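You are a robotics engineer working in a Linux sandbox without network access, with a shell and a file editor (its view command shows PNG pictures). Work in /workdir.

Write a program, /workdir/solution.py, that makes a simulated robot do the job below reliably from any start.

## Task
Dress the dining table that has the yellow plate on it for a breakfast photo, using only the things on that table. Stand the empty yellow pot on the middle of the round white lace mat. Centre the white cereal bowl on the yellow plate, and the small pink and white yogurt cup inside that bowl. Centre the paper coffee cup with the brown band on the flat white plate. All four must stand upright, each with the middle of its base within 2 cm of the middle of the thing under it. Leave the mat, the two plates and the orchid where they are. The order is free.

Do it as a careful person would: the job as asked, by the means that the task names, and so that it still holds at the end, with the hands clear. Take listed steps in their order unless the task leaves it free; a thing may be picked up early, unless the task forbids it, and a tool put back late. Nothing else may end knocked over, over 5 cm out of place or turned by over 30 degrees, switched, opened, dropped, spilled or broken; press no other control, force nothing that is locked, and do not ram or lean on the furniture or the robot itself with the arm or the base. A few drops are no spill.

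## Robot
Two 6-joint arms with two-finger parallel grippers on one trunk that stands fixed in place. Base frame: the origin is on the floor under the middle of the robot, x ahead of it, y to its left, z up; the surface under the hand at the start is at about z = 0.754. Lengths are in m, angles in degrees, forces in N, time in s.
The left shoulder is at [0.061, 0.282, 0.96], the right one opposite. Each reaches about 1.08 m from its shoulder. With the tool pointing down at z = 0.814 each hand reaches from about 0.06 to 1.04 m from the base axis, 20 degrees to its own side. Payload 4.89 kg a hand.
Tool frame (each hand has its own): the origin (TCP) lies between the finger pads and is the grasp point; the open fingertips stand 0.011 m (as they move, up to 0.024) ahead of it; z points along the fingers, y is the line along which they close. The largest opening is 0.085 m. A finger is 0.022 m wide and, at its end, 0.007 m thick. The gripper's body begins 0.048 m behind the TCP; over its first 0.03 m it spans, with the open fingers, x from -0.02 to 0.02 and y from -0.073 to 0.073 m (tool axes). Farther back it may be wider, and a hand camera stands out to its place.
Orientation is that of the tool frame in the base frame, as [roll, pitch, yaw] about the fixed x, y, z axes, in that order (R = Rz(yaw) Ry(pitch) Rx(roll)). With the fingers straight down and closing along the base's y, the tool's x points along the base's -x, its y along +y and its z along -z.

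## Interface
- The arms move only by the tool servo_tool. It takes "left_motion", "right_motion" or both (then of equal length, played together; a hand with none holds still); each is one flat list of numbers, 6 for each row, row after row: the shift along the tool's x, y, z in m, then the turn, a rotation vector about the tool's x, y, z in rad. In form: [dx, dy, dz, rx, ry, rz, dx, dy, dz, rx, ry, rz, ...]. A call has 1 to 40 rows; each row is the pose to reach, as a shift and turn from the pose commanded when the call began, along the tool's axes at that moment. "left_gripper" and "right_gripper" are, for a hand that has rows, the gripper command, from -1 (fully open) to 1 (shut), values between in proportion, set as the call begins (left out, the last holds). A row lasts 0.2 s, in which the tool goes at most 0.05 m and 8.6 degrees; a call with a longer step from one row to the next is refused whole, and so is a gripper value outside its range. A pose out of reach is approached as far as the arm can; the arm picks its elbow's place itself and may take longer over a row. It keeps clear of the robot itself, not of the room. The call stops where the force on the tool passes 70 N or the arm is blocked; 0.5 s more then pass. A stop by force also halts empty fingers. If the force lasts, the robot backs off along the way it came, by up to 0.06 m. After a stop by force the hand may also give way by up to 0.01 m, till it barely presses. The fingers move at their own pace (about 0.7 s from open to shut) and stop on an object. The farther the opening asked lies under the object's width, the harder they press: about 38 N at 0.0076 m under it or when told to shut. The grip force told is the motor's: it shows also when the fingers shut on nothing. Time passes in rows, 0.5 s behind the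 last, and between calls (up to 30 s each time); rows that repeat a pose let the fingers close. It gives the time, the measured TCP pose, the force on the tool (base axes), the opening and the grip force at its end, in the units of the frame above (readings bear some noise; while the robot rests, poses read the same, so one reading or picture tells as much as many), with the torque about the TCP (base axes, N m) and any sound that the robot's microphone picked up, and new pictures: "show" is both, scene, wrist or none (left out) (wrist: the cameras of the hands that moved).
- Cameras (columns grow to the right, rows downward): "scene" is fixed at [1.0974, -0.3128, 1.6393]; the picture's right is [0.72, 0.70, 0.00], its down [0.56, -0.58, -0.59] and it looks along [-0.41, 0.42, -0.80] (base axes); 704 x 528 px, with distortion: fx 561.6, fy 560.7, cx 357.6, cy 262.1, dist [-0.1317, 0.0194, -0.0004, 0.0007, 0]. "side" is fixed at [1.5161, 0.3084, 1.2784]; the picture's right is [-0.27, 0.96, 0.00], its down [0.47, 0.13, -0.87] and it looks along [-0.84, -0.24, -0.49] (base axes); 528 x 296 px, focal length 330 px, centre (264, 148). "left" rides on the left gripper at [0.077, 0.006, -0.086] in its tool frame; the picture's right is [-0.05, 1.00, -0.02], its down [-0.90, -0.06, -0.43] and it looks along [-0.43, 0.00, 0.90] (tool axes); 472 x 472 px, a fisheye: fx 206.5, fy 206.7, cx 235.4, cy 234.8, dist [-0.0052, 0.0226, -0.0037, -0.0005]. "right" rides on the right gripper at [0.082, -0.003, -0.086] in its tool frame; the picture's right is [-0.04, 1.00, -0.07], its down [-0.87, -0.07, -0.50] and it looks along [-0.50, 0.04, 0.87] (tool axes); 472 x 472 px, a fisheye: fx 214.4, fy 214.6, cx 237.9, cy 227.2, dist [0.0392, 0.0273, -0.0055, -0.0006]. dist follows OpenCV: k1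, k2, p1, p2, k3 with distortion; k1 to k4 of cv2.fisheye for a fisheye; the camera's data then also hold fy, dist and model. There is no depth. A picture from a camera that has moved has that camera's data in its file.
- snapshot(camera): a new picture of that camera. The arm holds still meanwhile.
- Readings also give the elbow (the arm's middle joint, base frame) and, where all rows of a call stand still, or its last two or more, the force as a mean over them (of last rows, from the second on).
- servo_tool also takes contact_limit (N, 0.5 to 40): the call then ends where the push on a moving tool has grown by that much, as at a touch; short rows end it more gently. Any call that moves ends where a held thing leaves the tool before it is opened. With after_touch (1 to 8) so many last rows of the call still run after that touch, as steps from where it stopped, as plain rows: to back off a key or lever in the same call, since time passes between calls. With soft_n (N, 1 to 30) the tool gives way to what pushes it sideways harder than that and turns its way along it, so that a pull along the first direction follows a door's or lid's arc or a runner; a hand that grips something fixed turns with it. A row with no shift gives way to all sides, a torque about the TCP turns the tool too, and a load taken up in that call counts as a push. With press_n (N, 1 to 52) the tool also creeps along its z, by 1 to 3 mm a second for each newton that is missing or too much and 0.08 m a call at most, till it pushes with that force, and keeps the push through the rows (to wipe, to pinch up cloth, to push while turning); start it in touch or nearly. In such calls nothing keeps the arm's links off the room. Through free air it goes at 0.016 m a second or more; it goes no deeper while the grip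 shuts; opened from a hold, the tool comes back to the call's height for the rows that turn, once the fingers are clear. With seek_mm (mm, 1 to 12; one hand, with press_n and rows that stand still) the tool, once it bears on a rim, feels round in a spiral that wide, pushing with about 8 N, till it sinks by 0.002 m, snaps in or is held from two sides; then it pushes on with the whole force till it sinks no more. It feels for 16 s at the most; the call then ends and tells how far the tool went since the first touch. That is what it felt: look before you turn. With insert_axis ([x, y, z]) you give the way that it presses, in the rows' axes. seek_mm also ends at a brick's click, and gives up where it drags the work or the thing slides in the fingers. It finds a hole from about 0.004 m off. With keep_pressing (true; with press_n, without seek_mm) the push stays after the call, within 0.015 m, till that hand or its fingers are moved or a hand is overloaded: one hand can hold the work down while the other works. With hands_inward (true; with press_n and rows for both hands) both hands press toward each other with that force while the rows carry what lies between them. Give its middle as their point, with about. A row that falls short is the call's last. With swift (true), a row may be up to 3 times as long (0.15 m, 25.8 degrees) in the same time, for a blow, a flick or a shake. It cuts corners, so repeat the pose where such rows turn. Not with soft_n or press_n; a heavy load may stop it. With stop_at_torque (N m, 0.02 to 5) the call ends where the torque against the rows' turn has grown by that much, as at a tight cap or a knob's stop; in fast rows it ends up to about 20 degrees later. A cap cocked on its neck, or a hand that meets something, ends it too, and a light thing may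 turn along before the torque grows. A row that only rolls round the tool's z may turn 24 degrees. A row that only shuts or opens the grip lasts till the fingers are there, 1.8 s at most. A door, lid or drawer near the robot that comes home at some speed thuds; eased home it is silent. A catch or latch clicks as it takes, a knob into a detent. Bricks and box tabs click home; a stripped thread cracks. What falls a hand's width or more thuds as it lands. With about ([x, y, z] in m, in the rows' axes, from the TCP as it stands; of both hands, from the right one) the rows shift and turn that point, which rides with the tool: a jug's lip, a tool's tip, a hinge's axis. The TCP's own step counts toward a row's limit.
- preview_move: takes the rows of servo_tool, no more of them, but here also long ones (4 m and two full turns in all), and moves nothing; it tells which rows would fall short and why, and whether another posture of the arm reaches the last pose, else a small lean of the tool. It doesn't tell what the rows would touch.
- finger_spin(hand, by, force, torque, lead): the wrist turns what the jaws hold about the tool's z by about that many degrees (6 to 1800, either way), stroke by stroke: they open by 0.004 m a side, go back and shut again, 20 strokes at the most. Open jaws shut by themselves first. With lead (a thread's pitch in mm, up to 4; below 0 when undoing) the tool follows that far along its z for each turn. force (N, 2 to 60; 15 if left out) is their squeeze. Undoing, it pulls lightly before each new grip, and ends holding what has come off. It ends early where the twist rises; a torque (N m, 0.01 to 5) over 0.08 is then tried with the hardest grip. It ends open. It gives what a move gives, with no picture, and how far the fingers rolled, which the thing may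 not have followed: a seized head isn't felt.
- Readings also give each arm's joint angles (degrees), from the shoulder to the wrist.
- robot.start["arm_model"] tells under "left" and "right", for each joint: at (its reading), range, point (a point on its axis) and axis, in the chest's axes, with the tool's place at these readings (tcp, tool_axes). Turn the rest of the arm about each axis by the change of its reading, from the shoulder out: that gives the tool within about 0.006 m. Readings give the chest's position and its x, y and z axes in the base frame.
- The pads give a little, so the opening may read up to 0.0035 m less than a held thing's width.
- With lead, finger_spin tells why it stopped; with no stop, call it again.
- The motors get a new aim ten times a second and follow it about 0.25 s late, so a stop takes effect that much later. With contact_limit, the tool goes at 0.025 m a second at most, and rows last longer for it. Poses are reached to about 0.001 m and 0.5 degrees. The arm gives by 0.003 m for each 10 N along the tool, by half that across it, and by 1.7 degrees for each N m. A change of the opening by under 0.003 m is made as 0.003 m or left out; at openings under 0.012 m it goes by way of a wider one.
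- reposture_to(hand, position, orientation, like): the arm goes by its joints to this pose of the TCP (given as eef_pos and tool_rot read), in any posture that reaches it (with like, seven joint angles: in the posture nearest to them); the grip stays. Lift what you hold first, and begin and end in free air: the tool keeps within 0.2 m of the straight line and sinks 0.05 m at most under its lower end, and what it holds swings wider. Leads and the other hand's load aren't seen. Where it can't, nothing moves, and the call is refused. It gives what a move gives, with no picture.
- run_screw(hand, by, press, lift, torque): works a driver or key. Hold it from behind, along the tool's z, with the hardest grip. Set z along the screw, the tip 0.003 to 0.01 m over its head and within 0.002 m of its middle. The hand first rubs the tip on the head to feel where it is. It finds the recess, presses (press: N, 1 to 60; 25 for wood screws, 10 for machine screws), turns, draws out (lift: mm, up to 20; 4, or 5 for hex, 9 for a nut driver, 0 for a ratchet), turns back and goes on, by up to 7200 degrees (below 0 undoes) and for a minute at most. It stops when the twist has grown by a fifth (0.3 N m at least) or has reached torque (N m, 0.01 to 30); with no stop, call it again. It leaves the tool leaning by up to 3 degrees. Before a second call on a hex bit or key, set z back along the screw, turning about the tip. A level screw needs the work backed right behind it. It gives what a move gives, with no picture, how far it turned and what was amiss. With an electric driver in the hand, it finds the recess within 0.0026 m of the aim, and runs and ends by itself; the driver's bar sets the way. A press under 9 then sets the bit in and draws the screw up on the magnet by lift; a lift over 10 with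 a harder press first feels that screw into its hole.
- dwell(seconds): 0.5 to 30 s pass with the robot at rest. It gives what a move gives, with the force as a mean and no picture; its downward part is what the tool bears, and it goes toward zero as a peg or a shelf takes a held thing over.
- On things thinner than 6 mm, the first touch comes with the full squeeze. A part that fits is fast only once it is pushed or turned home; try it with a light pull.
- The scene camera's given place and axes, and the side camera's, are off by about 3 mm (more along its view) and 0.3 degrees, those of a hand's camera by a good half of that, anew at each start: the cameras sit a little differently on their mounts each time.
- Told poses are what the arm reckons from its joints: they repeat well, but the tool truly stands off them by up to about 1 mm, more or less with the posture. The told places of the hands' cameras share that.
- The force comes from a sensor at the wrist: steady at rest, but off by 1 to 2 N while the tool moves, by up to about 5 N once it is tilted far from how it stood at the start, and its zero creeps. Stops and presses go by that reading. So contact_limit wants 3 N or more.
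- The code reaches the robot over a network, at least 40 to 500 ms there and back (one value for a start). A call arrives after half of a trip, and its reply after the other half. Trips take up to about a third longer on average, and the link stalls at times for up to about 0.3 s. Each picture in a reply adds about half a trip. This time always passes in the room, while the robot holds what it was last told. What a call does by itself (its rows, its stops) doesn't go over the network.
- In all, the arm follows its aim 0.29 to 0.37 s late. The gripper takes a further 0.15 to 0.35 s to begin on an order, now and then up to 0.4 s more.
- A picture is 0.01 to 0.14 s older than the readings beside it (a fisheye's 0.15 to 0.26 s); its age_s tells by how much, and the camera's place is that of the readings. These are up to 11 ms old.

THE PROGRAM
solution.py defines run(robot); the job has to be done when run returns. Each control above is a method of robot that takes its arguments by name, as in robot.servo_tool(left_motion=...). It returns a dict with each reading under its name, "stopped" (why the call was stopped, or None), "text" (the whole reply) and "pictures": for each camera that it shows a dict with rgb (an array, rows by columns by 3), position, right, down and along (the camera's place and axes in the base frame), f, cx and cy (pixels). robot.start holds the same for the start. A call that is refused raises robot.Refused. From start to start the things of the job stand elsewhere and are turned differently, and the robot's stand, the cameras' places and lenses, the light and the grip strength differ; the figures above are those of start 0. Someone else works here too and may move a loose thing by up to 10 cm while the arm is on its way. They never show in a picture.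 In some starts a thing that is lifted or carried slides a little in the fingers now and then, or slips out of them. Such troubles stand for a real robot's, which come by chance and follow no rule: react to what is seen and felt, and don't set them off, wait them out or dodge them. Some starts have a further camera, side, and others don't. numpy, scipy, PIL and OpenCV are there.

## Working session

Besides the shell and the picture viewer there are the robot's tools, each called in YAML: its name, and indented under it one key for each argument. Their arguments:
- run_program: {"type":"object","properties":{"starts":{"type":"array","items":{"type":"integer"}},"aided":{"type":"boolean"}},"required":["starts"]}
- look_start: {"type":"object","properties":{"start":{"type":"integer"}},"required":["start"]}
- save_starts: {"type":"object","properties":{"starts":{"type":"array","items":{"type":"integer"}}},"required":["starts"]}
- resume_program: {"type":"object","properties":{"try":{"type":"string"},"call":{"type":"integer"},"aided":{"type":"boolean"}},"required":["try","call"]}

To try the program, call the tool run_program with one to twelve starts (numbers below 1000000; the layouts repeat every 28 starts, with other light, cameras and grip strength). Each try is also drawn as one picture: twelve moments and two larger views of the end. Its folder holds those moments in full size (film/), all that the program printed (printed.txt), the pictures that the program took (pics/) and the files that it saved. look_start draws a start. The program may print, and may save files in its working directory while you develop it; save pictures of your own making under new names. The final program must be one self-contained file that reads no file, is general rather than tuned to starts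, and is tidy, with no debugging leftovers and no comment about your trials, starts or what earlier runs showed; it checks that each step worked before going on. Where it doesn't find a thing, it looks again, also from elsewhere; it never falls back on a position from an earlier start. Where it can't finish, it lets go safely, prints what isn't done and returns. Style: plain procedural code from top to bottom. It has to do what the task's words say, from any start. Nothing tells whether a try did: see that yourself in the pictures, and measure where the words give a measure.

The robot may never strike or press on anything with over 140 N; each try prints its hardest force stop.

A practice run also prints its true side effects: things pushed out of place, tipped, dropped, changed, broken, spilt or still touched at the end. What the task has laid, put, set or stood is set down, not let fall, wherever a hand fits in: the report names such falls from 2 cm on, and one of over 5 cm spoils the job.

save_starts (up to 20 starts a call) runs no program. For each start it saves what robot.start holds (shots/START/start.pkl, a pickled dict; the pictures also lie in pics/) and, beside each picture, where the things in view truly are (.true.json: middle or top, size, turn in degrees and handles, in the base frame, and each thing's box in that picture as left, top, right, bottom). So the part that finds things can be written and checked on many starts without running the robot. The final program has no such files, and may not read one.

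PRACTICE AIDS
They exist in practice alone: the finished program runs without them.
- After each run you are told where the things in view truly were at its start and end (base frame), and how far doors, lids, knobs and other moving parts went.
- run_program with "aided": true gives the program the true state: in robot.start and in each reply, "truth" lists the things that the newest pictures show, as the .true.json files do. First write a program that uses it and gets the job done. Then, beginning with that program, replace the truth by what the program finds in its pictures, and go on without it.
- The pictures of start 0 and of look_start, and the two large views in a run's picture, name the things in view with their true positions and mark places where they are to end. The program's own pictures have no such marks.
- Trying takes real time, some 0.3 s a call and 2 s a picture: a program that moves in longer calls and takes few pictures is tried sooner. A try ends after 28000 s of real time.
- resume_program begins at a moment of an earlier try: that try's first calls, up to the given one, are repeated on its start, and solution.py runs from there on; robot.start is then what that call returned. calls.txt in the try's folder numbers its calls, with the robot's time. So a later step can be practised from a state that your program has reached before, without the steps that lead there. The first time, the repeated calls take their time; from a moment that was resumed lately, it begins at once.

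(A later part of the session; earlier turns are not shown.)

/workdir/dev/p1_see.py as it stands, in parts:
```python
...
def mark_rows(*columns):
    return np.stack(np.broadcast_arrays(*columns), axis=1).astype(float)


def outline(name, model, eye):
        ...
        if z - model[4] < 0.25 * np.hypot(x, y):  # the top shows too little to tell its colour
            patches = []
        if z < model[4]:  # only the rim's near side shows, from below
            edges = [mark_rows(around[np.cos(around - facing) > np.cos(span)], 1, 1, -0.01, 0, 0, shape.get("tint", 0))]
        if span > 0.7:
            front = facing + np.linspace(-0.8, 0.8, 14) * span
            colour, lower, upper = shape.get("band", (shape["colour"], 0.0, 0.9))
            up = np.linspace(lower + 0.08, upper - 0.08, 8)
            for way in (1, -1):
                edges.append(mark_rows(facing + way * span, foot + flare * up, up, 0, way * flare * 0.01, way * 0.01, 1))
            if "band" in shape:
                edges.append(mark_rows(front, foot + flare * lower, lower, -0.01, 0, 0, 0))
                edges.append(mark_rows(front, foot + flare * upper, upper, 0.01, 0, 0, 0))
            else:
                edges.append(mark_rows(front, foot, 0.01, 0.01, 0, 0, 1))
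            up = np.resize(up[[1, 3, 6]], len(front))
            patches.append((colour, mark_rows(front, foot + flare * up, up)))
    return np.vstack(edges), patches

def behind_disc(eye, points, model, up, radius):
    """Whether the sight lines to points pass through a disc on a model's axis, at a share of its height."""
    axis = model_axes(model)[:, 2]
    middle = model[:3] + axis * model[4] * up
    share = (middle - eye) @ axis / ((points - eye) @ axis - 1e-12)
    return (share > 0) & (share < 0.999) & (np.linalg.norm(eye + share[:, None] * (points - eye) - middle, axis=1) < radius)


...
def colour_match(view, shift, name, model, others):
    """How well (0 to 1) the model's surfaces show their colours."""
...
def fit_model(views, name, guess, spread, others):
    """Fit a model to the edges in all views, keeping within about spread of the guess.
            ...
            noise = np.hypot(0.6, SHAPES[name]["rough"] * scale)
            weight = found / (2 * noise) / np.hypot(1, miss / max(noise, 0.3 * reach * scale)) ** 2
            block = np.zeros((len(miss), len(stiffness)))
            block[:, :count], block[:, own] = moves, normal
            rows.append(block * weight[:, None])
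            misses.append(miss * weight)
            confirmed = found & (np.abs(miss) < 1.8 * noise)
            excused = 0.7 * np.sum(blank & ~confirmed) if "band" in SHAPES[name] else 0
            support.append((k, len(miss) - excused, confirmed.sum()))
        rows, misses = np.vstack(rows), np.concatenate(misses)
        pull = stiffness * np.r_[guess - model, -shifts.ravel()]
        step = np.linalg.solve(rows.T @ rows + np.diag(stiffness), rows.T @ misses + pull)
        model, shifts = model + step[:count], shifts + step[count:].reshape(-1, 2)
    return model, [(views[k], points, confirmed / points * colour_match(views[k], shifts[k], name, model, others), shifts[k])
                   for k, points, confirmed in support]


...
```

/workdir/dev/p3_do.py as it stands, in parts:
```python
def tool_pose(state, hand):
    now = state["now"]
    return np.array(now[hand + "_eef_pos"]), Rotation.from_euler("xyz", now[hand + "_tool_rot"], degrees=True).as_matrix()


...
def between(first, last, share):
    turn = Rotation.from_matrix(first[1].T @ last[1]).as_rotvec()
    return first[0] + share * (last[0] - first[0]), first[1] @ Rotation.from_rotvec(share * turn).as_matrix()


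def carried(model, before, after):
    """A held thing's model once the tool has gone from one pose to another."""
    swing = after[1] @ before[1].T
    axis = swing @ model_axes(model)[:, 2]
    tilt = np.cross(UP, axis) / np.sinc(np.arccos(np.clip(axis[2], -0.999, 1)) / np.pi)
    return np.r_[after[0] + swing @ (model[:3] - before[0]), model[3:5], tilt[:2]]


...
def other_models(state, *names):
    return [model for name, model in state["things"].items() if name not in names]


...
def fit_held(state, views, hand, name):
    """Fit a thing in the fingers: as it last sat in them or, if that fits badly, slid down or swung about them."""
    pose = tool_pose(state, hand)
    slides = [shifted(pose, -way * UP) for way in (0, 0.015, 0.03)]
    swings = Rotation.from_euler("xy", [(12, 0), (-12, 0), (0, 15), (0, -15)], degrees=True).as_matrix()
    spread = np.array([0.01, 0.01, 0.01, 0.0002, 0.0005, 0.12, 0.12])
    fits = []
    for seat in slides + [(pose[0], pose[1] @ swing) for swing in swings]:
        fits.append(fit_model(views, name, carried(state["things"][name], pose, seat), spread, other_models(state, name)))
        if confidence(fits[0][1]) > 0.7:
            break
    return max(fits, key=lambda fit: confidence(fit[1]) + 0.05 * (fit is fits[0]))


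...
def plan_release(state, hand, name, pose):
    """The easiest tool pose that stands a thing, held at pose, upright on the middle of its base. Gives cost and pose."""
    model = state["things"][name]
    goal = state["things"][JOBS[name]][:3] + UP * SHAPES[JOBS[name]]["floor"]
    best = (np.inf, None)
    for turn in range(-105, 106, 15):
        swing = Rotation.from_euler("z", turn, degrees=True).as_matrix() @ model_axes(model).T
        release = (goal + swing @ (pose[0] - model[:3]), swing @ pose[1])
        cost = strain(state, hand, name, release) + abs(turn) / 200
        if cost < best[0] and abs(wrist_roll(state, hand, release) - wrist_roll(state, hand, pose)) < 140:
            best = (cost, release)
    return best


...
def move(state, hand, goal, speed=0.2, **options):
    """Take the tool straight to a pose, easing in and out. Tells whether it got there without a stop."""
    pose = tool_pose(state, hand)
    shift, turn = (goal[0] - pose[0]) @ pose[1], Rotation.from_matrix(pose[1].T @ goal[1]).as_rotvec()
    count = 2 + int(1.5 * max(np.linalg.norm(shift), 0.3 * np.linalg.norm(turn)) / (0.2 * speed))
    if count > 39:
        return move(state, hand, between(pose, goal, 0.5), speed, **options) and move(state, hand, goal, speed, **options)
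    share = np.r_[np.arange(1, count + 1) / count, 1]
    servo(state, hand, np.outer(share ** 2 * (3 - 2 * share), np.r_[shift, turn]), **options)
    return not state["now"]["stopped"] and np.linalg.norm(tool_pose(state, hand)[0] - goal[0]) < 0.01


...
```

```bash
cd /workdir && sed -n 281,560p dev/p3_do.py; cat dev/p9_debug.py dev/noside.py dev/p7_slip.py
```

```text
def make_room(state, hand):
    park(state, HANDS[1 - HANDS.index(hand)])


def look_from(state, hand, heading, distance):
    """Views with one hand held high over the table, on a heading (rad) and at a distance from its arm's base."""
    place = state["arms"][hand]["base"][:2] + np.clip(distance, 0.55, 0.85) * np.array([np.cos(heading), np.sin(heading)])
    axes = Rotation.from_euler("yz", [np.radians(-20), heading]).as_matrix() @ DOWN
    make_room(state, hand)
    travel(state, hand, (np.r_[place, state["table"] + 0.27], axes))
    return look(state, [hand])


def seek(state, name):
    """Look from other places for a thing that is not seen: first where it last was, then all over the table."""
    posts = [(hand, heading, 0.7) for heading in (-0.3, 0.3) for hand in HANDS]
    if name in state["things"]:
        ways = {hand: state["things"][name][:2] - state["arms"][hand]["base"][:2] for hand in HANDS}
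        hand = min(HANDS, key=lambda hand: np.linalg.norm(ways[hand]))
        x, y = ways[hand]
        posts = [(hand, np.arctan2(y, x) + aside, np.hypot(x, y) - 0.06) for aside in (-0.12, 0.18)] + posts
    for post in posts:
        if not state["seen"][name]:
            update(state, look_from(state, *post))
            state["lost"].add(name)
    state["lost"].discard(name)
    return state["seen"][name]


# ---------------------------------------------------------------- taking, carrying, setting down

def holding(state, hand):
    """Whether the fingers press on something other than each other."""
    return state["now"][hand + "_opening"] > 0.0012 and state["now"][hand + "_grip_force"] > 1


def squeeze(state, hand, name):
    """Grip a thing, and tell whether it is held.

    A rim is pinched shut. Round a whole thing the fingers close afresh, a little more each time, until they press
    enough: strong jaws with the least force that carries it, and a little harder at each new go.
    """
    if GRIPS[name]["out"]:
        set_fingers(state, hand, 0.0)
        state["strong"] = state["now"][hand + "_grip_force"] > STRONG_JAWS
        return holding(state, hand) and state["now"][hand + "_opening"] < 0.025
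    step, least = (0.0005, 1.7) if state["strong"] else (0.001, 4.5)
    enough = np.clip(state["squeeze"] + 0.3, least, 7.0)
    for opening in 2 * state["things"][name][3] - np.arange(0, 0.016, step):
        set_fingers(state, hand, opening)
        if state["now"][hand + "_grip_force"] > enough:
            state["squeeze"] = state["now"][hand + "_grip_force"]
            return True
        set_fingers(state, hand, opening + 10 * step)
    return False


def withdraw(state, hand, name):
    """Open the fingers and draw the hand back and up."""
    set_fingers(state, hand, GRIPS[name]["opening"])
    state["held"] = None
    above, near = way_in(state, tool_pose(state, hand))
    move(state, hand, near, 0.08)
    move(state, hand, above)


def take(state, hand, name, grasp):
    """Come to a thing, looking at it afresh at each stage, and grip it. Tells whether it is held."""
    planned = state["things"][name]
    make_room(state, hand)
    set_fingers(state, hand, GRIPS[name]["opening"])
    for stage, go in enumerate((travel, move)):
        if not go(state, hand, way_in(state, grasp_pose(name, state["things"][name], *grasp))[stage]):
            return False
        update(state, look(state, [hand]))
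        pose = grasp_pose(name, state["things"][name], *grasp)
        moved = np.linalg.norm(state["things"][name][:2] - planned[:2]) > 0.015
        if moved or in_place(state, name):
            return False
        if not state["seen"][name] or np.isinf(strain(state, hand, name, pose)):
            state["missed"][name].append(grasp[0])
            return False
    aimed = state["things"][name]
    if move(state, hand, pose, 0.06, contact_limit=5):
        update(state, look(state, [hand]), [name])
        if state["seen"][name] and np.linalg.norm(state["things"][name][:2] - aimed[:2]) < 0.008:
            state["held"] = (hand, name, pose)
            if squeeze(state, hand, name):
                state["things"][name] = carried(state["things"][name], grasp_pose(name, aimed, *grasp[:3]), pose)
                return True
    state["missed"][name].append(grasp[0])
    withdraw(state, hand, name)
    return False


def move_held(state, hand, name, goal, speed, **options):
    """Move with a thing in the hand, and its model along with it."""
    before = tool_pose(state, hand)
    arrived = move(state, hand, goal, speed, **options)
    state["things"][name] = carried(state["things"][name], before, tool_pose(state, hand))
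    return arrived


def over_rim(state, hand, name):
    """How far the TCP is above a thing's rim."""
    model = state["things"][name]
    return (tool_pose(state, hand)[0] - model[:3]) @ model_axes(model)[:, 2] - model[4]


def secure(state, hand, name):
    """Whether a thing sits about as deep in the fingers as it was taken."""
    return over_rim(state, hand, name) + GRIPS[name]["depth"] < GRIPS[name]["slack"]


def check_hold(state, hand, name):
    """See how a thing sits in the fingers and where its base is now. Tells whether it is felt or seen to be held."""
    views = look(state, [hand])
    model, support = fit_held(state, views, hand, name)
    seen = confidence(support) >= SEEN
    if seen:
        state["things"][name] = model
    update(state, views, [JOBS[name]])
    return holding(state, hand) or (seen and over_rim(state, hand, name) < 0.011)


def carry(state, hand, name, goal):
    """Carry the held thing to above a pose, no higher than it needs to go. Tells whether it came along.

    It goes in strides with a look after each, so that a thing which slides down is raised before it ploughs on.
    """
    first = tool_pose(state, hand)
    count = 1 + int(np.linalg.norm(goal[0][:2] - first[0][:2]) / GRIPS[name]["stride"])
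    for share in np.arange(1, count + 1) / count:
        pose, step = tool_pose(state, hand), between(first, goal, share)
        height = carry_height(state, hand, name, step)
        hanging, rise = state["things"][name][2] - state["table"], height - pose[0][2]
        if hanging < SHORT_FALL < hanging + rise and not secure(state, hand, name):
            return False
        for place, axes in [pose, step] if rise > 0.005 else [step]:
            if not move_held(state, hand, name, (np.r_[place[:2], height], axes), 0.1):
                return False
        if not check_hold(state, hand, name):
            return False
    return True


def lift(state, hand, name):
    """Lift a thing a little, and right it if it lay on its side. Tells whether it then sits well in the fingers."""
    pose, model = tool_pose(state, hand), state["things"][name]
    steps = [shifted(pose, 0.018 * UP)]
    if leaning(model) > TOPPLED:
        place = pose[0] + (0.015 + model[4] - model[3]) * UP
        steps = [(place, pose[1]), (place, model_axes(model).T @ pose[1])]
    lifted = all(move_held(state, hand, name, step, 0.1) for step in steps)
    return lifted and check_hold(state, hand, name) and secure(state, hand, name)


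def deliver(state, hand, name):
    """Bring the held thing upright over the middle of its base, unless that has left its place. Tells whether it is there."""
    for tolerance in (0.003, 0.003, 0.004, 0.006, 0.009, CENTRED):
        if JOBS[name] in JOBS and off_centre(state, JOBS[name]) > 1.5 * CENTRED:
            break
        model = state["things"][name]
        if max(off_centre(state, name), leaning(model) * max(model[3:5])) < tolerance:
            return True
        release = plan_release(state, hand, name, tool_pose(state, hand))[1]
        if release is None or not carry(state, hand, name, release):
            break
    return False


def set_down(state, hand, name, level):
    """Lower the held thing until it bears, at about a level, and leave it there.

    A touch well above the level has to show twice. The eased fingers dip, which strips off a wall that clings to
    them, and rise only a little until the thing is seen to stay behind.
    """
    for _ in range(2):
        goal = shifted(tool_pose(state, hand), UP * (level - 0.01 - state["things"][name][2]))
        move_held(state, hand, name, goal, 0.025, contact_limit=4)
        if state["things"][name][2] < level + 0.006 or not check_hold(state, hand, name):
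            break
    pose = tool_pose(state, hand)
    set_fingers(state, hand, state["now"][hand + "_opening"] + 0.01)
    for dip in (0.005, 0.01, 0.01):
        move(state, hand, shifted(pose, dip * pose[1][:, 2]), 0.05, contact_limit=3)
        set_fingers(state, hand, GRIPS[name]["opening"])
        move(state, hand, shifted(pose, -0.025 * pose[1][:, 2]), 0.08)
        update(state, look(state, [hand]), [name])
        if state["seen"][name]:
            break


def put_back(state, hand, name, origin):
    """Stand a held thing on the table: right below if that is bare, else where it was taken."""
    model = state["things"][name]
    if any(np.linalg.norm(other[:2] - model[:2]) < other[3] + model[3] for other in other_models(state, name)):
        carry(state, hand, name, origin)
    set_down(state, hand, name, state["table"])


def put_in_place(state, name):
    """One go at standing a thing on its base. It ends with the hand empty and a look at the outcome."""
    plan = plan_grasp(state, name)
    if plan is None:
        update(state, look(state, HANDS))
        return
    hand, grasp = plan
    if take(state, hand, name, grasp):
        if lift(state, hand, name) and deliver(state, hand, name):
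            set_down(state, hand, name, state["things"][JOBS[name]][2] + SHAPES[JOBS[name]]["floor"])
        elif check_hold(state, hand, name):
            put_back(state, *state["held"])
        else:
            print(f"The {name} slipped out of the fingers.")
        withdraw(state, hand, name)
    update(state, look(state, [hand]))


def dress_table(state):
    """Work through the jobs, clear the hands, check the whole table, and go over it again if need be."""
    for _ in range(3):
        for name, under in JOBS.items():
            for _ in range(4):
                ready = seek(state, name) and seek(state, under) and (under not in JOBS or in_place(state, under))
                if not ready or in_place(state, name):
                    break
                put_in_place(state, name)
        for hand in HANDS:
            park(state, hand)
        update(state, look(state, HANDS))
        if all(in_place(state, name) for name in JOBS):
            break


def run(robot):
    start = robot.start
    state = {
        "robot": robot,
        "now": start,  # the newest readings
        "arms": {hand: arm_sizes(start, hand) for hand in HANDS},
        "aims": {camera: [] for camera in start["pictures"] if camera not in HANDS},  # fixed cameras' errors (px)
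        "table": 0.754,  # its nominal height, until the pictures tell better
        "table doubt": 0.01,
        "things": {},  # each thing's model where it was last seen
        "seen": {},  # whether the newest look confirmed it
        "lost": set(),  # things being sought all over the table
        "missed": {name: [] for name in JOBS},  # angles at which a grasp failed
        "squeeze": 0.0,  # the force with which the yogurt was last taken
        "strong": True,  # whether the jaws could crush the yogurt
        "held": None,  # the hand, what it grips and the pose at which it took that
    }
    survey(state, make_views(state, start["pictures"]))
    try:
        dress_table(state)
    except robot.Refused as refusal:
        print(f"The robot refused a call: {refusal}")
        if state["held"]:
            hand, name, origin = state["held"]
            put_back(state, hand, name, origin)
            withdraw(state, hand, name)
    undone = [name for name in JOBS if not in_place(state, name)]
    for name in undone:
        print(f"Not done: the {name} is not seen to stand upright on the middle of the {JOBS[name]}.")
    if not undone:
        print("The table is dressed.")


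# ---- practice only
import pickle as _pk, time as _time
_N={'short crock':'pot','plastic lace doily':'mat','cereal bowl':'bowl','waffle plate':'yellow plate','yogurt cup':'yogurt','paper coffee cup':'cup','breakfast plate':'white plate'}
_T={}; _LOG=[]; _L=[]; _EV=[]; _C={}
def _p(*a): _L.append(' '.join(str(x) for x in a))
def _ev(*a): _p('**',*a); _EV.append(' '.join(str(x) for x in a))
def _truth(r):
    for t in r.get('truth') or []: _T[_N.get(t['name'],t['name'])]=t
def _keep(state,views):
    _LOG.append(dict(truth=dict(_T),state=_pk.loads(_pk.dumps({k:(v if k!='now' else {a:b for a,b in v.items() if a!='pictures'}) for k,v in state.items() if k!='robot'})),
        pics={v['camera']:dict({k:v[k] for k in('position','right','down','along','f','fy','cx','cy','dist','model') if k in v},png=cv2.imencode('.png',v['rgb'])[1]) for v in views}))
def look(state,hands):
    pics={}
    for c in list(state['aims'])+list(hands):
        r=state['robot'].snapshot(camera=c); _truth(r); pics[c]=r['pictures'][c]
    views=make_views(state,pics)
    _keep(state,views); _p('look',len(_LOG)-1,hands)
    return views
def _wrap(name,after,before=None):
    f=globals()[name]
    def g(*a,**k):
        b=before(*a,**k) if before else None
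        r=f(*a,**k); after(r,b,*a,**k); return r
    globals()[name]=g
def _upd(r,b,state,views,*a,**k):
    out=[]
    for n in SHAPES:
        m=state['things'].get(n)
        if m is None: out.append(n+':none'); continue
        s=f"{n[:4]}{'' if state['seen'][n] else '?'}:{_C.pop(n,-1):.2f}"
        if n in _T:
            e=(m[:3]+model_axes(m)[:,2]*m[4]/2-_T[n]['centre'])*1000
            s+='(%.0f,%.0f,%.0f)'%tuple(e)
            if _T[n]['tilt']>1 or np.linalg.norm(m[5:])>.03: s+='t%.0f/%d'%(np.degrees(np.linalg.norm(m[5:])),_T[n]['tilt'])
            if np.linalg.norm(e)>9 and state['seen'][n]: _ev('look',len(_LOG)-1,'off',s)
        if n in b and np.linalg.norm(b[n][:2]-m[:2])>.012: _ev('look',len(_LOG)-1,n,'moved',np.round((m-b[n])[:2],3))
        out.append(s)
    _p('   ',*out)
_wrap('update',_upd,lambda state,*a,**k:dict(state['things']))
_wrap('fit_model',lambda r,b,views,name,*a:_C.__setitem__(name,max(_C.get(name,0),confidence(r[1]))))
def _mv(r,b,state,hand,goal,*a,**k):
    n=state['now']; _p('  move',hand,r,'t',n['clock'],np.round(goal[0],3),'err',np.round((tool_pose(state,hand)[0]-goal[0])*1000),'F',n[hand+'_force'],'op',n[hand+'_opening'],n[hand+'_grip_force'],(n['stopped'] or '')[:90])
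    if not r and not (k.get('contact_limit') and state['held'] and 'force on' in (n['stopped'] or '')): _ev('t',n['clock'],'move failed',(n['stopped'] or 'short')[:130])
_wrap('move',_mv)
_wrap('set_fingers',lambda r,b,state,hand,o:_p('  fingers',hand,round(o,4),state['now'][hand+'_opening'],state['now'][hand+'_grip_force'],state['now'][hand+'_force'],state['now']['stopped'] or ''))
_wrap('plan_grasp',lambda r,b,state,name:(_p('**',name,r),_EV.append(name+('' if r else ' NOPLAN'))))
_wrap('look_from',lambda r,b,state,*a:_ev('look_from',[n for n in SHAPES if not state['seen'].get(n)]))
_wrap('survey',lambda r,b,state,views:_p('table',state['table']),lambda state,views:_keep(state,views))
def _heard(r,b,state,*a,**k):
    if 'heard' in state['now']['text']: _ev('t',state['now']['clock'],'HEARD',state['now'].get('heard'))
_wrap('move',_heard); _wrap('set_fingers',_heard)
_wrap('squeeze',lambda r,b,state,hand,name:_ev('sq',r,state['now'][hand+'_opening'],state['now'][hand+'_grip_force']) if name in('yogurt','bowl') or not r else 0)
def _slide(r,b,state,views,hand,name):
    m=r[0]; d=m-state['things'][name]; e=np.zeros(3)
    if name in _T: e=(m[:3]+model_axes(m)[:,2]*m[4]/2-_T[name]['centre'])*1000
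    _p('    inhand',name,np.round(d[:3]*1000),np.round(np.degrees(m[5:])),round(confidence(r[1]),2),'err',np.round(e))
    if np.linalg.norm(d[:3])>.009 or abs(d[2])>.005 or np.linalg.norm(d[5:])>.1 or confidence(r[1])<SEEN: _ev('SLID',len(_LOG)-1,name,np.round(d[:3]*1000),np.round(np.degrees(d[5:])),round(confidence(r[1]),2))
_wrap('fit_held',_slide)
_run=run
def run(robot):
    _truth(robot.start); t=_time.process_time()
    try: _run(robot)
    finally:
        _pk.dump(_LOG,open('log.pkl','wb')); open('trace.txt','w').write('\n'.join(_L)+'\n')
        print(' | '.join(_EV)[:600],'| cpu %.0f'%(_time.process_time()-t))
_NOSIDE=True


# ---- practice only: loosens the grip once per thing, to exercise the recovery
_S={'n':{}, 'at':None, 'asked':0}
_sf0=set_fingers
def set_fingers(state,hand,o):
    _S['asked']=o; _sf0(state,hand,o)
_mh0=move_held
def move_held(state,hand,name,goal,speed,**k):
    if _S['at'] is None:
        rng=np.random.default_rng(int(state['things']['mat'][0]*1e6))
        _S['at']={n:int(rng.integers(*r)) for n,r in dict(bowl=(3,14),pot=(3,12),cup=(3,13),yogurt=(5,7)).items()}
    _S['n'][name]=_S['n'].get(name,0)+1
    if _S['n'][name]==_S['at'][name]:
        if name=='yogurt' and not k: _mh0(state,hand,name,between(tool_pose(state,hand),goal,(state['table']*1e5)%1),speed)
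        m=state['things'][name]
        _ev('INJ',name,'d%.0f h%.0f'%(1000*np.linalg.norm(m[:2]-state['things'][JOBS[name]][:2]),1000*(m[2]-state['table'])))
        _sf0(state,hand,state['now'][hand+'_opening']+.008); _sf0(state,hand,_S['asked'])
    return _mh0(state,hand,name,goal,speed,**k)
```

```bash
cd /workdir && cat dev/p8_resume.py && awk 'length>120 {print FILENAME": "FNR": "length}' dev/p0_head.py dev/p1_see.py dev/p2_arm.py dev/p3_do.py; python3 -m pyflakes dev/clean.py 2>&1 | head; ls
```

```text
# ---- practice only: lets a resumed try begin like a start
_AM={'left': {'point': [[0.06, 0.42, 0.0], [0.0631, 0.282, 0.0], [0.0631, 0.282, 0.0], [0.196, 0.4161, 0.4027], [0.5836, 0.4248, 0.3448], [0.5864, 0.2979, 0.3448], [0.6864, 0.3002, 0.2448]], 'axis': [[0.0, 0.0, -1.0], [-0.0226, 0.9997, 0.0], [0.0, 0.0, 0.0], [-0.0226, 0.9997, 0.0], [0.0226, -0.9997, 0.0], [0.9997, 0.0226, -0.0001], [0.0001, -0.0006, 1.0]], 'tcp': [0.6864, 0.3003, 0.1027]}, 'right': {'point': [[0.06, -0.42, 0.0], [0.0353, -0.2842, 0.0], [0.0353, -0.2842, 0.0], [0.0665, -0.4117, 0.4249], [0.4479, -0.3424, 0.3668], [0.4252, -0.2175, 0.3668], [0.5236, -0.1996, 0.2668]], 'axis': [[0.0, 0.0, 1.0], [-0.1787, 0.9839, 0.0], [0.0, 0.0, 0.0], [-0.1787, 0.9839, 0.0], [0.1787, -0.9839, 0.0], [-0.9839, -0.1787, -0.0001], [0.0001, 0.0003, -1.0]], 'tcp': [0.5236, -0.1995, 0.1248]}}
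_NOSIDE=False
_run0=run
class _R:
    def __init__(s,r): s.r=r
    def __getattr__(s,k): return getattr(s.r,k)
def run(robot):
    r=_R(robot); st=dict(robot.start)
    if 'arm_model' not in st or len(st['pictures'])<3:
        st=dict(robot.dwell(seconds=.5)); st['arm_model']=_AM
        st['pictures']={c:robot.snapshot(camera=c)['pictures'][c] for c in('scene','side','left','right')}
    if _NOSIDE: st['pictures']={c:p for c,p in st['pictures'].items() if c!='side'}
    r.start=st
    _run0(r)
dev/p1_see.py: 103: 121
dev/p1_see.py: 119: 124
dev/p1_see.py: 214: 125
dev/p3_do.py: 5: 122
dev/p3_do.py: 86: 122
dev/p3_do.py: 188: 122
dev/p3_do.py: 251: 122
dev/p3_do.py: 288: 122
dev/p3_do.py: 440: 126
python3.13: No module named pyflakes
dev
dev_bak1
pics
runs
shots
solution.py
start0
```

```bash
cd /workdir && cp -r dev dev_bak2 && python3 - <<'EOF'
import re
def sub(path, old, new):
    s=open(path).read(); assert s.count(old)==1,(path,old,s.count(old)); open(path,'w').write(s.replace(old,new))
p1='dev/p1_see.py'; p3='dev/p3_do.py'
sub(p1,"""            for way in (1, -1):
                edges.append(mark_rows(facing + way * span, foot + flare * up, up, 0, way * flare * 0.01, way * 0.01, 1))
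""","""            for side, step in ((span, 0.01), (-span, -0.01)):
                edges.append(mark_rows(facing + side, foot + flare * up, up, 0, flare * step, step, 1))
""")
sub(p1,"""    return (share > 0) & (share < 0.999) & (np.linalg.norm(eye + share[:, None] * (points - eye) - middle, axis=1) < radius)
""","""    crossings = eye + share[:, None] * (points - eye)
    return (share > 0) & (share < 0.999) & (np.linalg.norm(crossings - middle, axis=1) < radius)
""")
sub(p1,"""            support.append((k, len(miss) - excused, confirmed.sum()))
""","""            support.append((k, len(miss) - excused, confirmed.sum() / (len(miss) - excused)))
""")
sub(p1,"""    return model, [(views[k], points, confirmed / points * colour_match(views[k], shifts[k], name, model, others), shifts[k])
                   for k, points, confirmed in support]
""","""    return model, [(views[k], points, share * colour_match(views[k], shifts[k], name, model, others), shifts[k])
                   for k, points, share in support]
""")
sub(p3,"""    now = state["now"]
    return np.array(now[hand + "_eef_pos"]), Rotation.from_euler("xyz", now[hand + "_tool_rot"], degrees=True).as_matrix()
""","""    place, angles = state["now"][hand + "_eef_pos"], state["now"][hand + "_tool_rot"]
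    return np.array(place), Rotation.from_euler("xyz", angles, degrees=True).as_matrix()
""")
sub(p3,"""        fits.append(fit_model(views, name, carried(state["things"][name], pose, seat), spread, other_models(state, name)))
""","""        guess = carried(state["things"][name], pose, seat)
        fits.append(fit_model(views, name, guess, spread, other_models(state, name)))
""")
sub(p3,'''"""The easiest tool pose that stands a thing, held at pose, upright on the middle of its base. Gives cost and pose."""''',
 '''"""The cost and the tool's pose of the easiest way to stand a thing, held at pose, on the middle of its base."""''')
sub(p3,"""        return move(state, hand, between(pose, goal, 0.5), speed, **options) and move(state, hand, goal, speed, **options)
""","""        return all(move(state, hand, between(pose, goal, share), speed, **options) for share in (0.5, 1))
""")
sub(p3,"""    place = state["arms"][hand]["base"][:2] + np.clip(distance, 0.55, 0.85) * np.array([np.cos(heading), np.sin(heading)])
""","""    ahead = np.array([np.cos(heading), np.sin(heading)])
    place = state["arms"][hand]["base"][:2] + np.clip(distance, 0.55, 0.85) * ahead
""")
sub(p3,'''"""Bring the held thing upright over the middle of its base, unless that has left its place. Tells whether it is there."""''',
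 '''"""Bring the held thing upright over its base, unless that has left its own place. Tells whether it is there."""''')
EOF
sh dev/build.sh dev/p8_resume.py dev/noside.py dev/p9_debug.py; awk 'length>120 {print FILENAME": "FNR": "length}' dev/clean.py
python3 - <<'EOF'
import ast,collections
t=ast.parse(open('/workdir/dev/clean.py').read())
uses=collections.Counter(n.id for n in ast.walk(t) if isinstance(n,ast.Name) and isinstance(n.ctx,ast.Load))
for n in t.body:
    if isinstance(n,ast.FunctionDef):
        if not uses[n.name]: print('unused fn',n.name)
        loads={m.id for m in ast.walk(n) if isinstance(m,ast.Name) and isinstance(m.ctx,ast.Load)}
        for m in ast.walk(n):
            if isinstance(m,ast.Name) and isinstance(m.ctx,ast.Store) and m.id not in loads and m.id!='_': print(n.name,'unused local',m.id)
            if isinstance(m,ast.arg) and m.arg not in loads: print(n.name,'unused arg',m.arg)
    elif isinstance(n,ast.Assign):
        for g in n.targets:
            if not uses[g.id]: print('unused const',g.id)
EOF
```

```text
unused fn run
```

run_program:
  starts: [155,156,157,158,159,160,161,162,163,164,165,166]

```text
start 155: the program ran to its end; ended at 351 s after 313 calls; force stops 0; side effects: none; picture: runs/059_start155/film.png
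truly, at the start (base frame, m): short crock middle [0.795, 0.337, 0.819], turned -136.0 degrees; plastic lace doily middle [0.813, 0.558, 0.761], turned -136.0 degrees; cereal bowl middle [0.705, 0.81, 0.786], turned -136.0 degrees; waffle plate middle [0.521, 0.65, 0.769], turned -136.0 degrees; yogurt cup middle [0.5, 0.849, 0.792], turned -136.0 degrees; paper coffee cup middle [0.637, 0.209, 0.815], turned -136.0 degrees; breakfast plate middle [0.546, 0.411, 0.769], turned -136.0 degrees
truly, at the end (base frame, m): short crock middle [0.813, 0.558, 0.82], turned -130.0 degrees; plastic lace doily middle [0.813, 0.557, 0.761], turned -135.0 degrees; cereal bowl middle [0.521, 0.65, 0.79], turned -136.0 degrees; waffle plate middle [0.521, 0.65, 0.769], turned -136.0 degrees; yogurt cup middle [0.521, 0.648, 0.8], turned -135.0 degrees; paper coffee cup middle [0.545, 0.409, 0.819], turned -134.0 degrees; breakfast plate middle [0.546, 0.411, 0.769], turned -136.0 degrees
The table is dressed.
bowl | sq True 0.0061 94.5 | yogurt | sq True 0.0655 2.0 | SLID 23 yogurt [ 9.  9. -4.] [ 7. -6.] 0.74 | SLID 24 yogurt [ -8. -10.   5.] [-7.  6.] 0.41 | look 25 yogurt moved [-0.009 -0.01 ] | yogurt | sq True 0.0651 2.9 | SLID 30 yogurt [11.  7. -4.] [ 6. -6.] 0.68 | SLID 31 yogurt [-7. -8.  5.] [-6.  5.] 0.49 | SLID 32 yogurt [-7. -8.  7.] [-6.  5.] 0.77 | pot | SLID 40 pot [ 6. -8.  3.] [-4. -1.] 0.82 | look_from ['cup'] | cup | cpu 37

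start 156: the program ran to its end; ended at 252 s after 241 calls; force stops 0; side effects: none; picture: runs/059_start156/film.png
truly, at the start (base frame, m): short crock middle [0.781, -0.313, 0.812], turned 178.0 degrees; plastic lace doily middle [0.953, -0.173, 0.751], turned 178.0 degrees; cereal bowl middle [1.06, 0.08, 0.776], turned 178.0 degrees; waffle plate middle [0.817, 0.102, 0.759], turned 178.0 degrees; yogurt cup middle [0.946, 0.255, 0.782], turned 178.0 degrees; paper coffee cup middle [0.581, -0.288, 0.805], turned 178.0 degrees; breakfast plate middle [0.662, -0.082, 0.759], turned 178.0 degrees
truly, at the end (base frame, m): short crock middle [0.954, -0.173, 0.813], turned -179.0 degrees; plastic lace doily middle [0.953, -0.173, 0.751], turned 178.0 degrees; cereal bowl middle [0.818, 0.1, 0.78], turned 171.0 degrees; waffle plate middle [0.817, 0.102, 0.759], turned 178.0 degrees; yogurt cup middle [0.819, 0.1, 0.79], turned 178.0 degrees; paper coffee cup middle [0.662, -0.084, 0.809], turned -175.0 degrees; breakfast plate middle [0.662, -0.082, 0.759], turned 178.0 degrees
The table is dressed.
bowl | sq True 0.0035 83.9 | yogurt | sq True 0.0688 3.1 | pot | cup | cpu 26

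start 157: the program ran to its end; ended at 290 s after 245 calls; force stops 0; side effects: none; picture: runs/059_start157/film.png
truly, at the start (base frame, m): short crock middle [0.822, -0.235, 0.819], turned -175.0 degrees; plastic lace doily middle [0.975, -0.075, 0.764], turned -175.0 degrees; cereal bowl middle [1.051, 0.189, 0.789], turned -175.0 degrees; waffle plate middle [0.807, 0.181, 0.772], turned -175.0 degrees; yogurt cup middle [0.916, 0.348, 0.795], turned -175.0 degrees; paper coffee cup middle [0.619, -0.234, 0.818], turned -175.0 degrees; breakfast plate middle [0.675, -0.02, 0.772], turned -175.0 degrees
truly, at the end (base frame, m): short crock middle [0.976, -0.072, 0.82], turned -174.0 degrees; plastic lace doily middle [0.975, -0.075, 0.764], turned -175.0 degrees; cereal bowl middle [0.808, 0.18, 0.792], turned -177.0 degrees; waffle plate middle [0.807, 0.181, 0.772], turned -175.0 degrees; yogurt cup middle [0.809, 0.18, 0.803], turned -176.0 degrees; paper coffee cup middle [0.675, -0.019, 0.822], turned -173.0 degrees; breakfast plate middle [0.675, -0.02, 0.772], turned -175.0 degrees
The table is dressed.
bowl | sq True 0.0048 87.4 | yogurt | sq True 0.0669 2.0 | pot | cup | cpu 27

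start 158: the program ran to its end; ended at 315 s after 272 calls; force stops 0; side effects: none; picture: runs/059_start158/film.png
truly, at the start (base frame, m): short crock middle [0.774, -0.212, 0.805], turned -175.0 degrees; plastic lace doily middle [0.929, -0.053, 0.75], turned -175.0 degrees; cereal bowl middle [1.005, 0.211, 0.775], turned -175.0 degrees; waffle plate middle [0.761, 0.204, 0.758], turned -175.0 degrees; yogurt cup middle [0.871, 0.371, 0.781], turned -175.0 degrees; paper coffee cup middle [0.572, -0.21, 0.804], turned -175.0 degrees; breakfast plate middle [0.629, 0.004, 0.758], turned -175.0 degrees
truly, at the end (base frame, m): short crock middle [0.93, -0.05, 0.806], turned -174.0 degrees; plastic lace doily middle [0.929, -0.053, 0.75], turned -175.0 degrees; cereal bowl middle [0.762, 0.204, 0.778], turned 172.0 degrees; waffle plate middle [0.761, 0.204, 0.758], turned -175.0 degrees; yogurt cup middle [0.764, 0.204, 0.788], turned -179.0 degrees; paper coffee cup middle [0.629, 0.005, 0.808], turned -174.0 degrees; breakfast plate middle [0.629, 0.004, 0.758], turned -175.0 degrees
The table is dressed.
bowl | look 2 bowl moved [ 0.044 -0.024] | bowl | sq True 0.0061 59.1 | yogurt | sq True 0.067 3.1 | pot | cup | cpu 33

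start 159: the program ran to its end; ended at 273 s after 246 calls; force stops 0; side effects: none; picture: runs/059_start159/film.png
truly, at the start (base frame, m): short crock middle [0.816, -0.227, 0.816], turned -174.0 degrees; plastic lace doily middle [0.967, -0.065, 0.756], turned -174.0 degrees; cereal bowl middle [1.039, 0.2, 0.781], turned -174.0 degrees; waffle plate middle [0.795, 0.189, 0.764], turned -174.0 degrees; yogurt cup middle [0.902, 0.358, 0.787], turned -174.0 degrees; paper coffee cup middle [0.613, -0.229, 0.81], turned -174.0 degrees; breakfast plate middle [0.667, -0.014, 0.764], turned -174.0 degrees
truly, at the end (base frame, m): short crock middle [0.966, -0.067, 0.817], turned -176.0 degrees; plastic lace doily middle [0.967, -0.065, 0.756], turned -174.0 degrees; cereal bowl middle [0.793, 0.19, 0.785], turned -180.0 degrees; waffle plate middle [0.795, 0.189, 0.764], turned -174.0 degrees; yogurt cup middle [0.795, 0.19, 0.795], turned -174.0 degrees; paper coffee cup middle [0.667, -0.016, 0.814], turned -173.0 degrees; breakfast plate middle [0.667, -0.014, 0.764], turned -174.0 degrees
The table is dressed.
bowl | sq True 0.0036 72.7 | yogurt | sq True 0.0672 3.4 | pot | cup | cpu 28

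start 160: the program ran to its end; ended at 280 s after 251 calls; force stops 0; side effects: none; picture: runs/059_start160/film.png
truly, at the start (base frame, m): short crock middle [0.771, -0.266, 0.821], turned 179.0 degrees; plastic lace doily middle [0.94, -0.123, 0.763], turned 179.0 degrees; cereal bowl middle [1.043, 0.132, 0.787], turned 179.0 degrees; waffle plate middle [0.799, 0.149, 0.77], turned 179.0 degrees; yogurt cup middle [0.925, 0.304, 0.793], turned 179.0 degrees; paper coffee cup middle [0.57, -0.244, 0.817], turned 179.0 degrees; breakfast plate middle [0.648, -0.037, 0.77], turned 179.0 degrees
truly, at the end (base frame, m): short crock middle [0.94, -0.123, 0.822], turned -178.0 degrees; plastic lace doily middle [0.94, -0.123, 0.763], turned 179.0 degrees; cereal bowl middle [0.798, 0.147, 0.791], turned 175.0 degrees; waffle plate middle [0.799, 0.149, 0.77], turned 179.0 degrees; yogurt cup middle [0.799, 0.146, 0.801], turned -180.0 degrees; paper coffee cup middle [0.648, -0.039, 0.821], turned -179.0 degrees; breakfast plate middle [0.648, -0.037, 0.77], turned 179.0 degrees
The table is dressed.
bowl | sq True 0.0044 38.5 | yogurt | sq True 0.0652 6.0 | pot | cup | cpu 27

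start 161: the program ran to its end; ended at 271 s after 255 calls; force stops 0; side effects: none; picture: runs/059_start161/film.png
truly, at the start (base frame, m): short crock middle [0.793, 0.339, 0.801], turned -136.0 degrees; plastic lace doily middle [0.813, 0.56, 0.747], turned -136.0 degrees; cereal bowl middle [0.708, 0.813, 0.771], turned -136.0 degrees; waffle plate middle [0.522, 0.655, 0.754], turned -136.0 degrees; yogurt cup middle [0.503, 0.854, 0.777], turned -136.0 degrees; paper coffee cup middle [0.634, 0.213, 0.801], turned -136.0 degrees; breakfast plate middle [0.545, 0.416, 0.754], turned -136.0 degrees
truly, at the end (base frame, m): short crock middle [0.811, 0.567, 0.802], turned -129.0 degrees; plastic lace doily middle [0.812, 0.566, 0.747], turned -136.0 degrees; cereal bowl middle [0.521, 0.654, 0.775], turned -141.0 degrees; waffle plate middle [0.522, 0.655, 0.754], turned -136.0 degrees; yogurt cup middle [0.52, 0.653, 0.785], turned -135.0 degrees; paper coffee cup middle [0.545, 0.415, 0.805], turned -139.0 degrees; breakfast plate middle [0.545, 0.416, 0.754], turned -136.0 degrees
The table is dressed.
bowl | sq True 0.0051 87.4 | yogurt | sq True 0.0655 2.9 | pot | SLID 38 pot [  1.   0. -17.] [ 1. -1.] 0.81 | SLID 39 pot [-2.  9. -4.] [5. 1.] 0.84 | cup | cpu 29

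start 162: the program ran to its end; ended at 293 s after 261 calls; force stops 0; side effects: none; picture: runs/059_start162/film.png
truly, at the start (base frame, m): short crock middle [0.774, -0.313, 0.811], turned 178.0 degrees; plastic lace doily middle [0.947, -0.175, 0.758], turned 178.0 degrees; cereal bowl middle [1.056, 0.077, 0.782], turned 178.0 degrees; waffle plate middle [0.813, 0.101, 0.765], turned 178.0 degrees; yogurt cup middle [0.943, 0.253, 0.788], turned 178.0 degrees; paper coffee cup middle [0.573, -0.286, 0.811], turned 178.0 degrees; breakfast plate middle [0.657, -0.081, 0.765], turned 178.0 degrees
truly, at the end (base frame, m): short crock middle [0.948, -0.172, 0.812], turned -174.0 degrees; plastic lace doily middle [0.947, -0.175, 0.758], turned 178.0 degrees; cereal bowl middle [0.813, 0.101, 0.786], turned 173.0 degrees; waffle plate middle [0.813, 0.101, 0.765], turned 178.0 degrees; yogurt cup middle [0.811, 0.103, 0.796], turned 179.0 degrees; paper coffee cup middle [0.658, -0.08, 0.815], turned -179.0 degrees; breakfast plate middle [0.657, -0.081, 0.765], turned 178.0 degrees
The table is dressed.
bowl | sq True 0.0044 94.2 | yogurt | look_from ['yogurt'] | look 22 yogurt moved [-0.06   0.015] | yogurt | sq True 0.0655 2.6 | pot | cup | cpu 30

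start 163: the program ran to its end; ended at 335 s after 248 calls; force stops 0; side effects: none; picture: runs/059_start163/film.png
truly, at the start (base frame, m): short crock middle [0.815, -0.244, 0.815], turned -176.0 degrees; plastic lace doily middle [0.972, -0.087, 0.755], turned -176.0 degrees; cereal bowl middle [1.053, 0.175, 0.779], turned -176.0 degrees; waffle plate middle [0.809, 0.172, 0.762], turned -176.0 degrees; yogurt cup middle [0.922, 0.337, 0.785], turned -176.0 degrees; paper coffee cup middle [0.612, -0.239, 0.808], turned -176.0 degrees; breakfast plate middle [0.673, -0.026, 0.762], turned -176.0 degrees
truly, at the end (base frame, m): short crock middle [0.972, -0.088, 0.816], turned -176.0 degrees; plastic lace doily middle [0.972, -0.087, 0.755], turned -176.0 degrees; cereal bowl middle [0.811, 0.173, 0.783], turned 179.0 degrees; waffle plate middle [0.809, 0.172, 0.762], turned -176.0 degrees; yogurt cup middle [0.811, 0.172, 0.793], turned -176.0 degrees; paper coffee cup middle [0.674, -0.026, 0.812], turned -177.0 degrees; breakfast plate middle [0.673, -0.026, 0.762], turned -176.0 degrees
The table is dressed.
bowl | look 2 bowl moved [-0.055 -0.026] | bowl | sq True 0.0027 49.9 | yogurt | sq True 0.0657 6.9 | pot | cup | cpu 28

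start 164: the program ran to its end; ended at 332 s after 252 calls; force stops 0; side effects: left yogurt broken; picture: runs/059_start164/film.png
truly, at the start (base frame, m): short crock middle [0.777, -0.21, 0.807], turned -176.0 degrees; plastic lace doily middle [0.934, -0.052, 0.749], turned -176.0 degrees; cereal bowl middle [1.014, 0.21, 0.773], turned -176.0 degrees; waffle plate middle [0.77, 0.207, 0.756], turned -176.0 degrees; yogurt cup middle [0.883, 0.372, 0.779], turned -176.0 degrees; paper coffee cup middle [0.575, -0.205, 0.802], turned -176.0 degrees; breakfast plate middle [0.635, 0.008, 0.756], turned -176.0 degrees
truly, at the end (base frame, m): short crock middle [0.933, -0.053, 0.808], turned 180.0 degrees; plastic lace doily middle [0.934, -0.052, 0.749], turned -176.0 degrees; cereal bowl middle [0.772, 0.209, 0.777], turned -172.0 degrees; waffle plate middle [0.77, 0.206, 0.756], turned -176.0 degrees; yogurt cup middle [0.769, 0.209, 0.787], turned -176.0 degrees; paper coffee cup middle [0.636, 0.008, 0.806], turned -174.0 degrees; breakfast plate middle [0.635, 0.008, 0.756], turned -176.0 degrees
Something may have come to harm; the microphone heard: crack.
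The table is dressed.
bowl | sq True 0.004 41.3 | yogurt | t 126.2 HEARD crack | sq True 0.0605 4.9 | pot | look 29 pot moved [-0.006  0.079] | pot | cup | cpu 30

start 165: the program ran to its end; ended at 298 s after 250 calls; force stops 0; side effects: none; picture: runs/059_start165/film.png
truly, at the start (base frame, m): short crock middle [0.826, -0.208, 0.818], turned -173.0 degrees; plastic lace doily middle [0.975, -0.044, 0.761], turned -173.0 degrees; cereal bowl middle [1.044, 0.222, 0.785], turned -173.0 degrees; waffle plate middle [0.8, 0.208, 0.768], turned -173.0 degrees; yogurt cup middle [0.905, 0.378, 0.791], turned -173.0 degrees; paper coffee cup middle [0.623, -0.212, 0.815], turned -173.0 degrees; breakfast plate middle [0.674, 0.003, 0.768], turned -173.0 degrees
truly, at the end (base frame, m): short crock middle [0.978, -0.042, 0.819], turned -172.0 degrees; plastic lace doily middle [0.975, -0.044, 0.761], turned -173.0 degrees; cereal bowl middle [0.803, 0.207, 0.789], turned -179.0 degrees; waffle plate middle [0.8, 0.208, 0.768], turned -173.0 degrees; yogurt cup middle [0.803, 0.207, 0.799], turned -173.0 degrees; paper coffee cup middle [0.673, 0.004, 0.819], turned -174.0 degrees; breakfast plate middle [0.674, 0.003, 0.768], turned -173.0 degrees
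The table is dressed.
bowl | sq True 0.0041 49.4 | yogurt | sq True 0.0667 8.4 | pot | cup | cpu 29

start 166: the program ran to its end; ended at 277 s after 244 calls; force stops 0; side effects: none; picture: runs/059_start166/film.png
truly, at the start (base frame, m): short crock middle [0.795, -0.256, 0.821], turned 179.0 degrees; plastic lace doily middle [0.965, -0.113, 0.763], turned 179.0 degrees; cereal bowl middle [1.067, 0.141, 0.787], turned 179.0 degrees; waffle plate middle [0.824, 0.159, 0.77], turned 179.0 degrees; yogurt cup middle [0.95, 0.314, 0.793], turned 179.0 degrees; paper coffee cup middle [0.594, -0.234, 0.817], turned 179.0 degrees; breakfast plate middle [0.672, -0.027, 0.77], turned 179.0 degrees
truly, at the end (base frame, m): short crock middle [0.965, -0.113, 0.822], turned -178.0 degrees; plastic lace doily middle [0.965, -0.114, 0.763], turned 179.0 degrees; cereal bowl middle [0.827, 0.157, 0.791], turned 177.0 degrees; waffle plate middle [0.824, 0.159, 0.77], turned 179.0 degrees; yogurt cup middle [0.826, 0.155, 0.801], turned 180.0 degrees; paper coffee cup middle [0.671, -0.029, 0.821], turned 177.0 degrees; breakfast plate middle [0.672, -0.027, 0.77], turned 179.0 degrees
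The table is dressed.
bowl | sq True 0.0053 54.1 | yogurt | sq True 0.0648 9.6 | pot | cup | cpu 28
```

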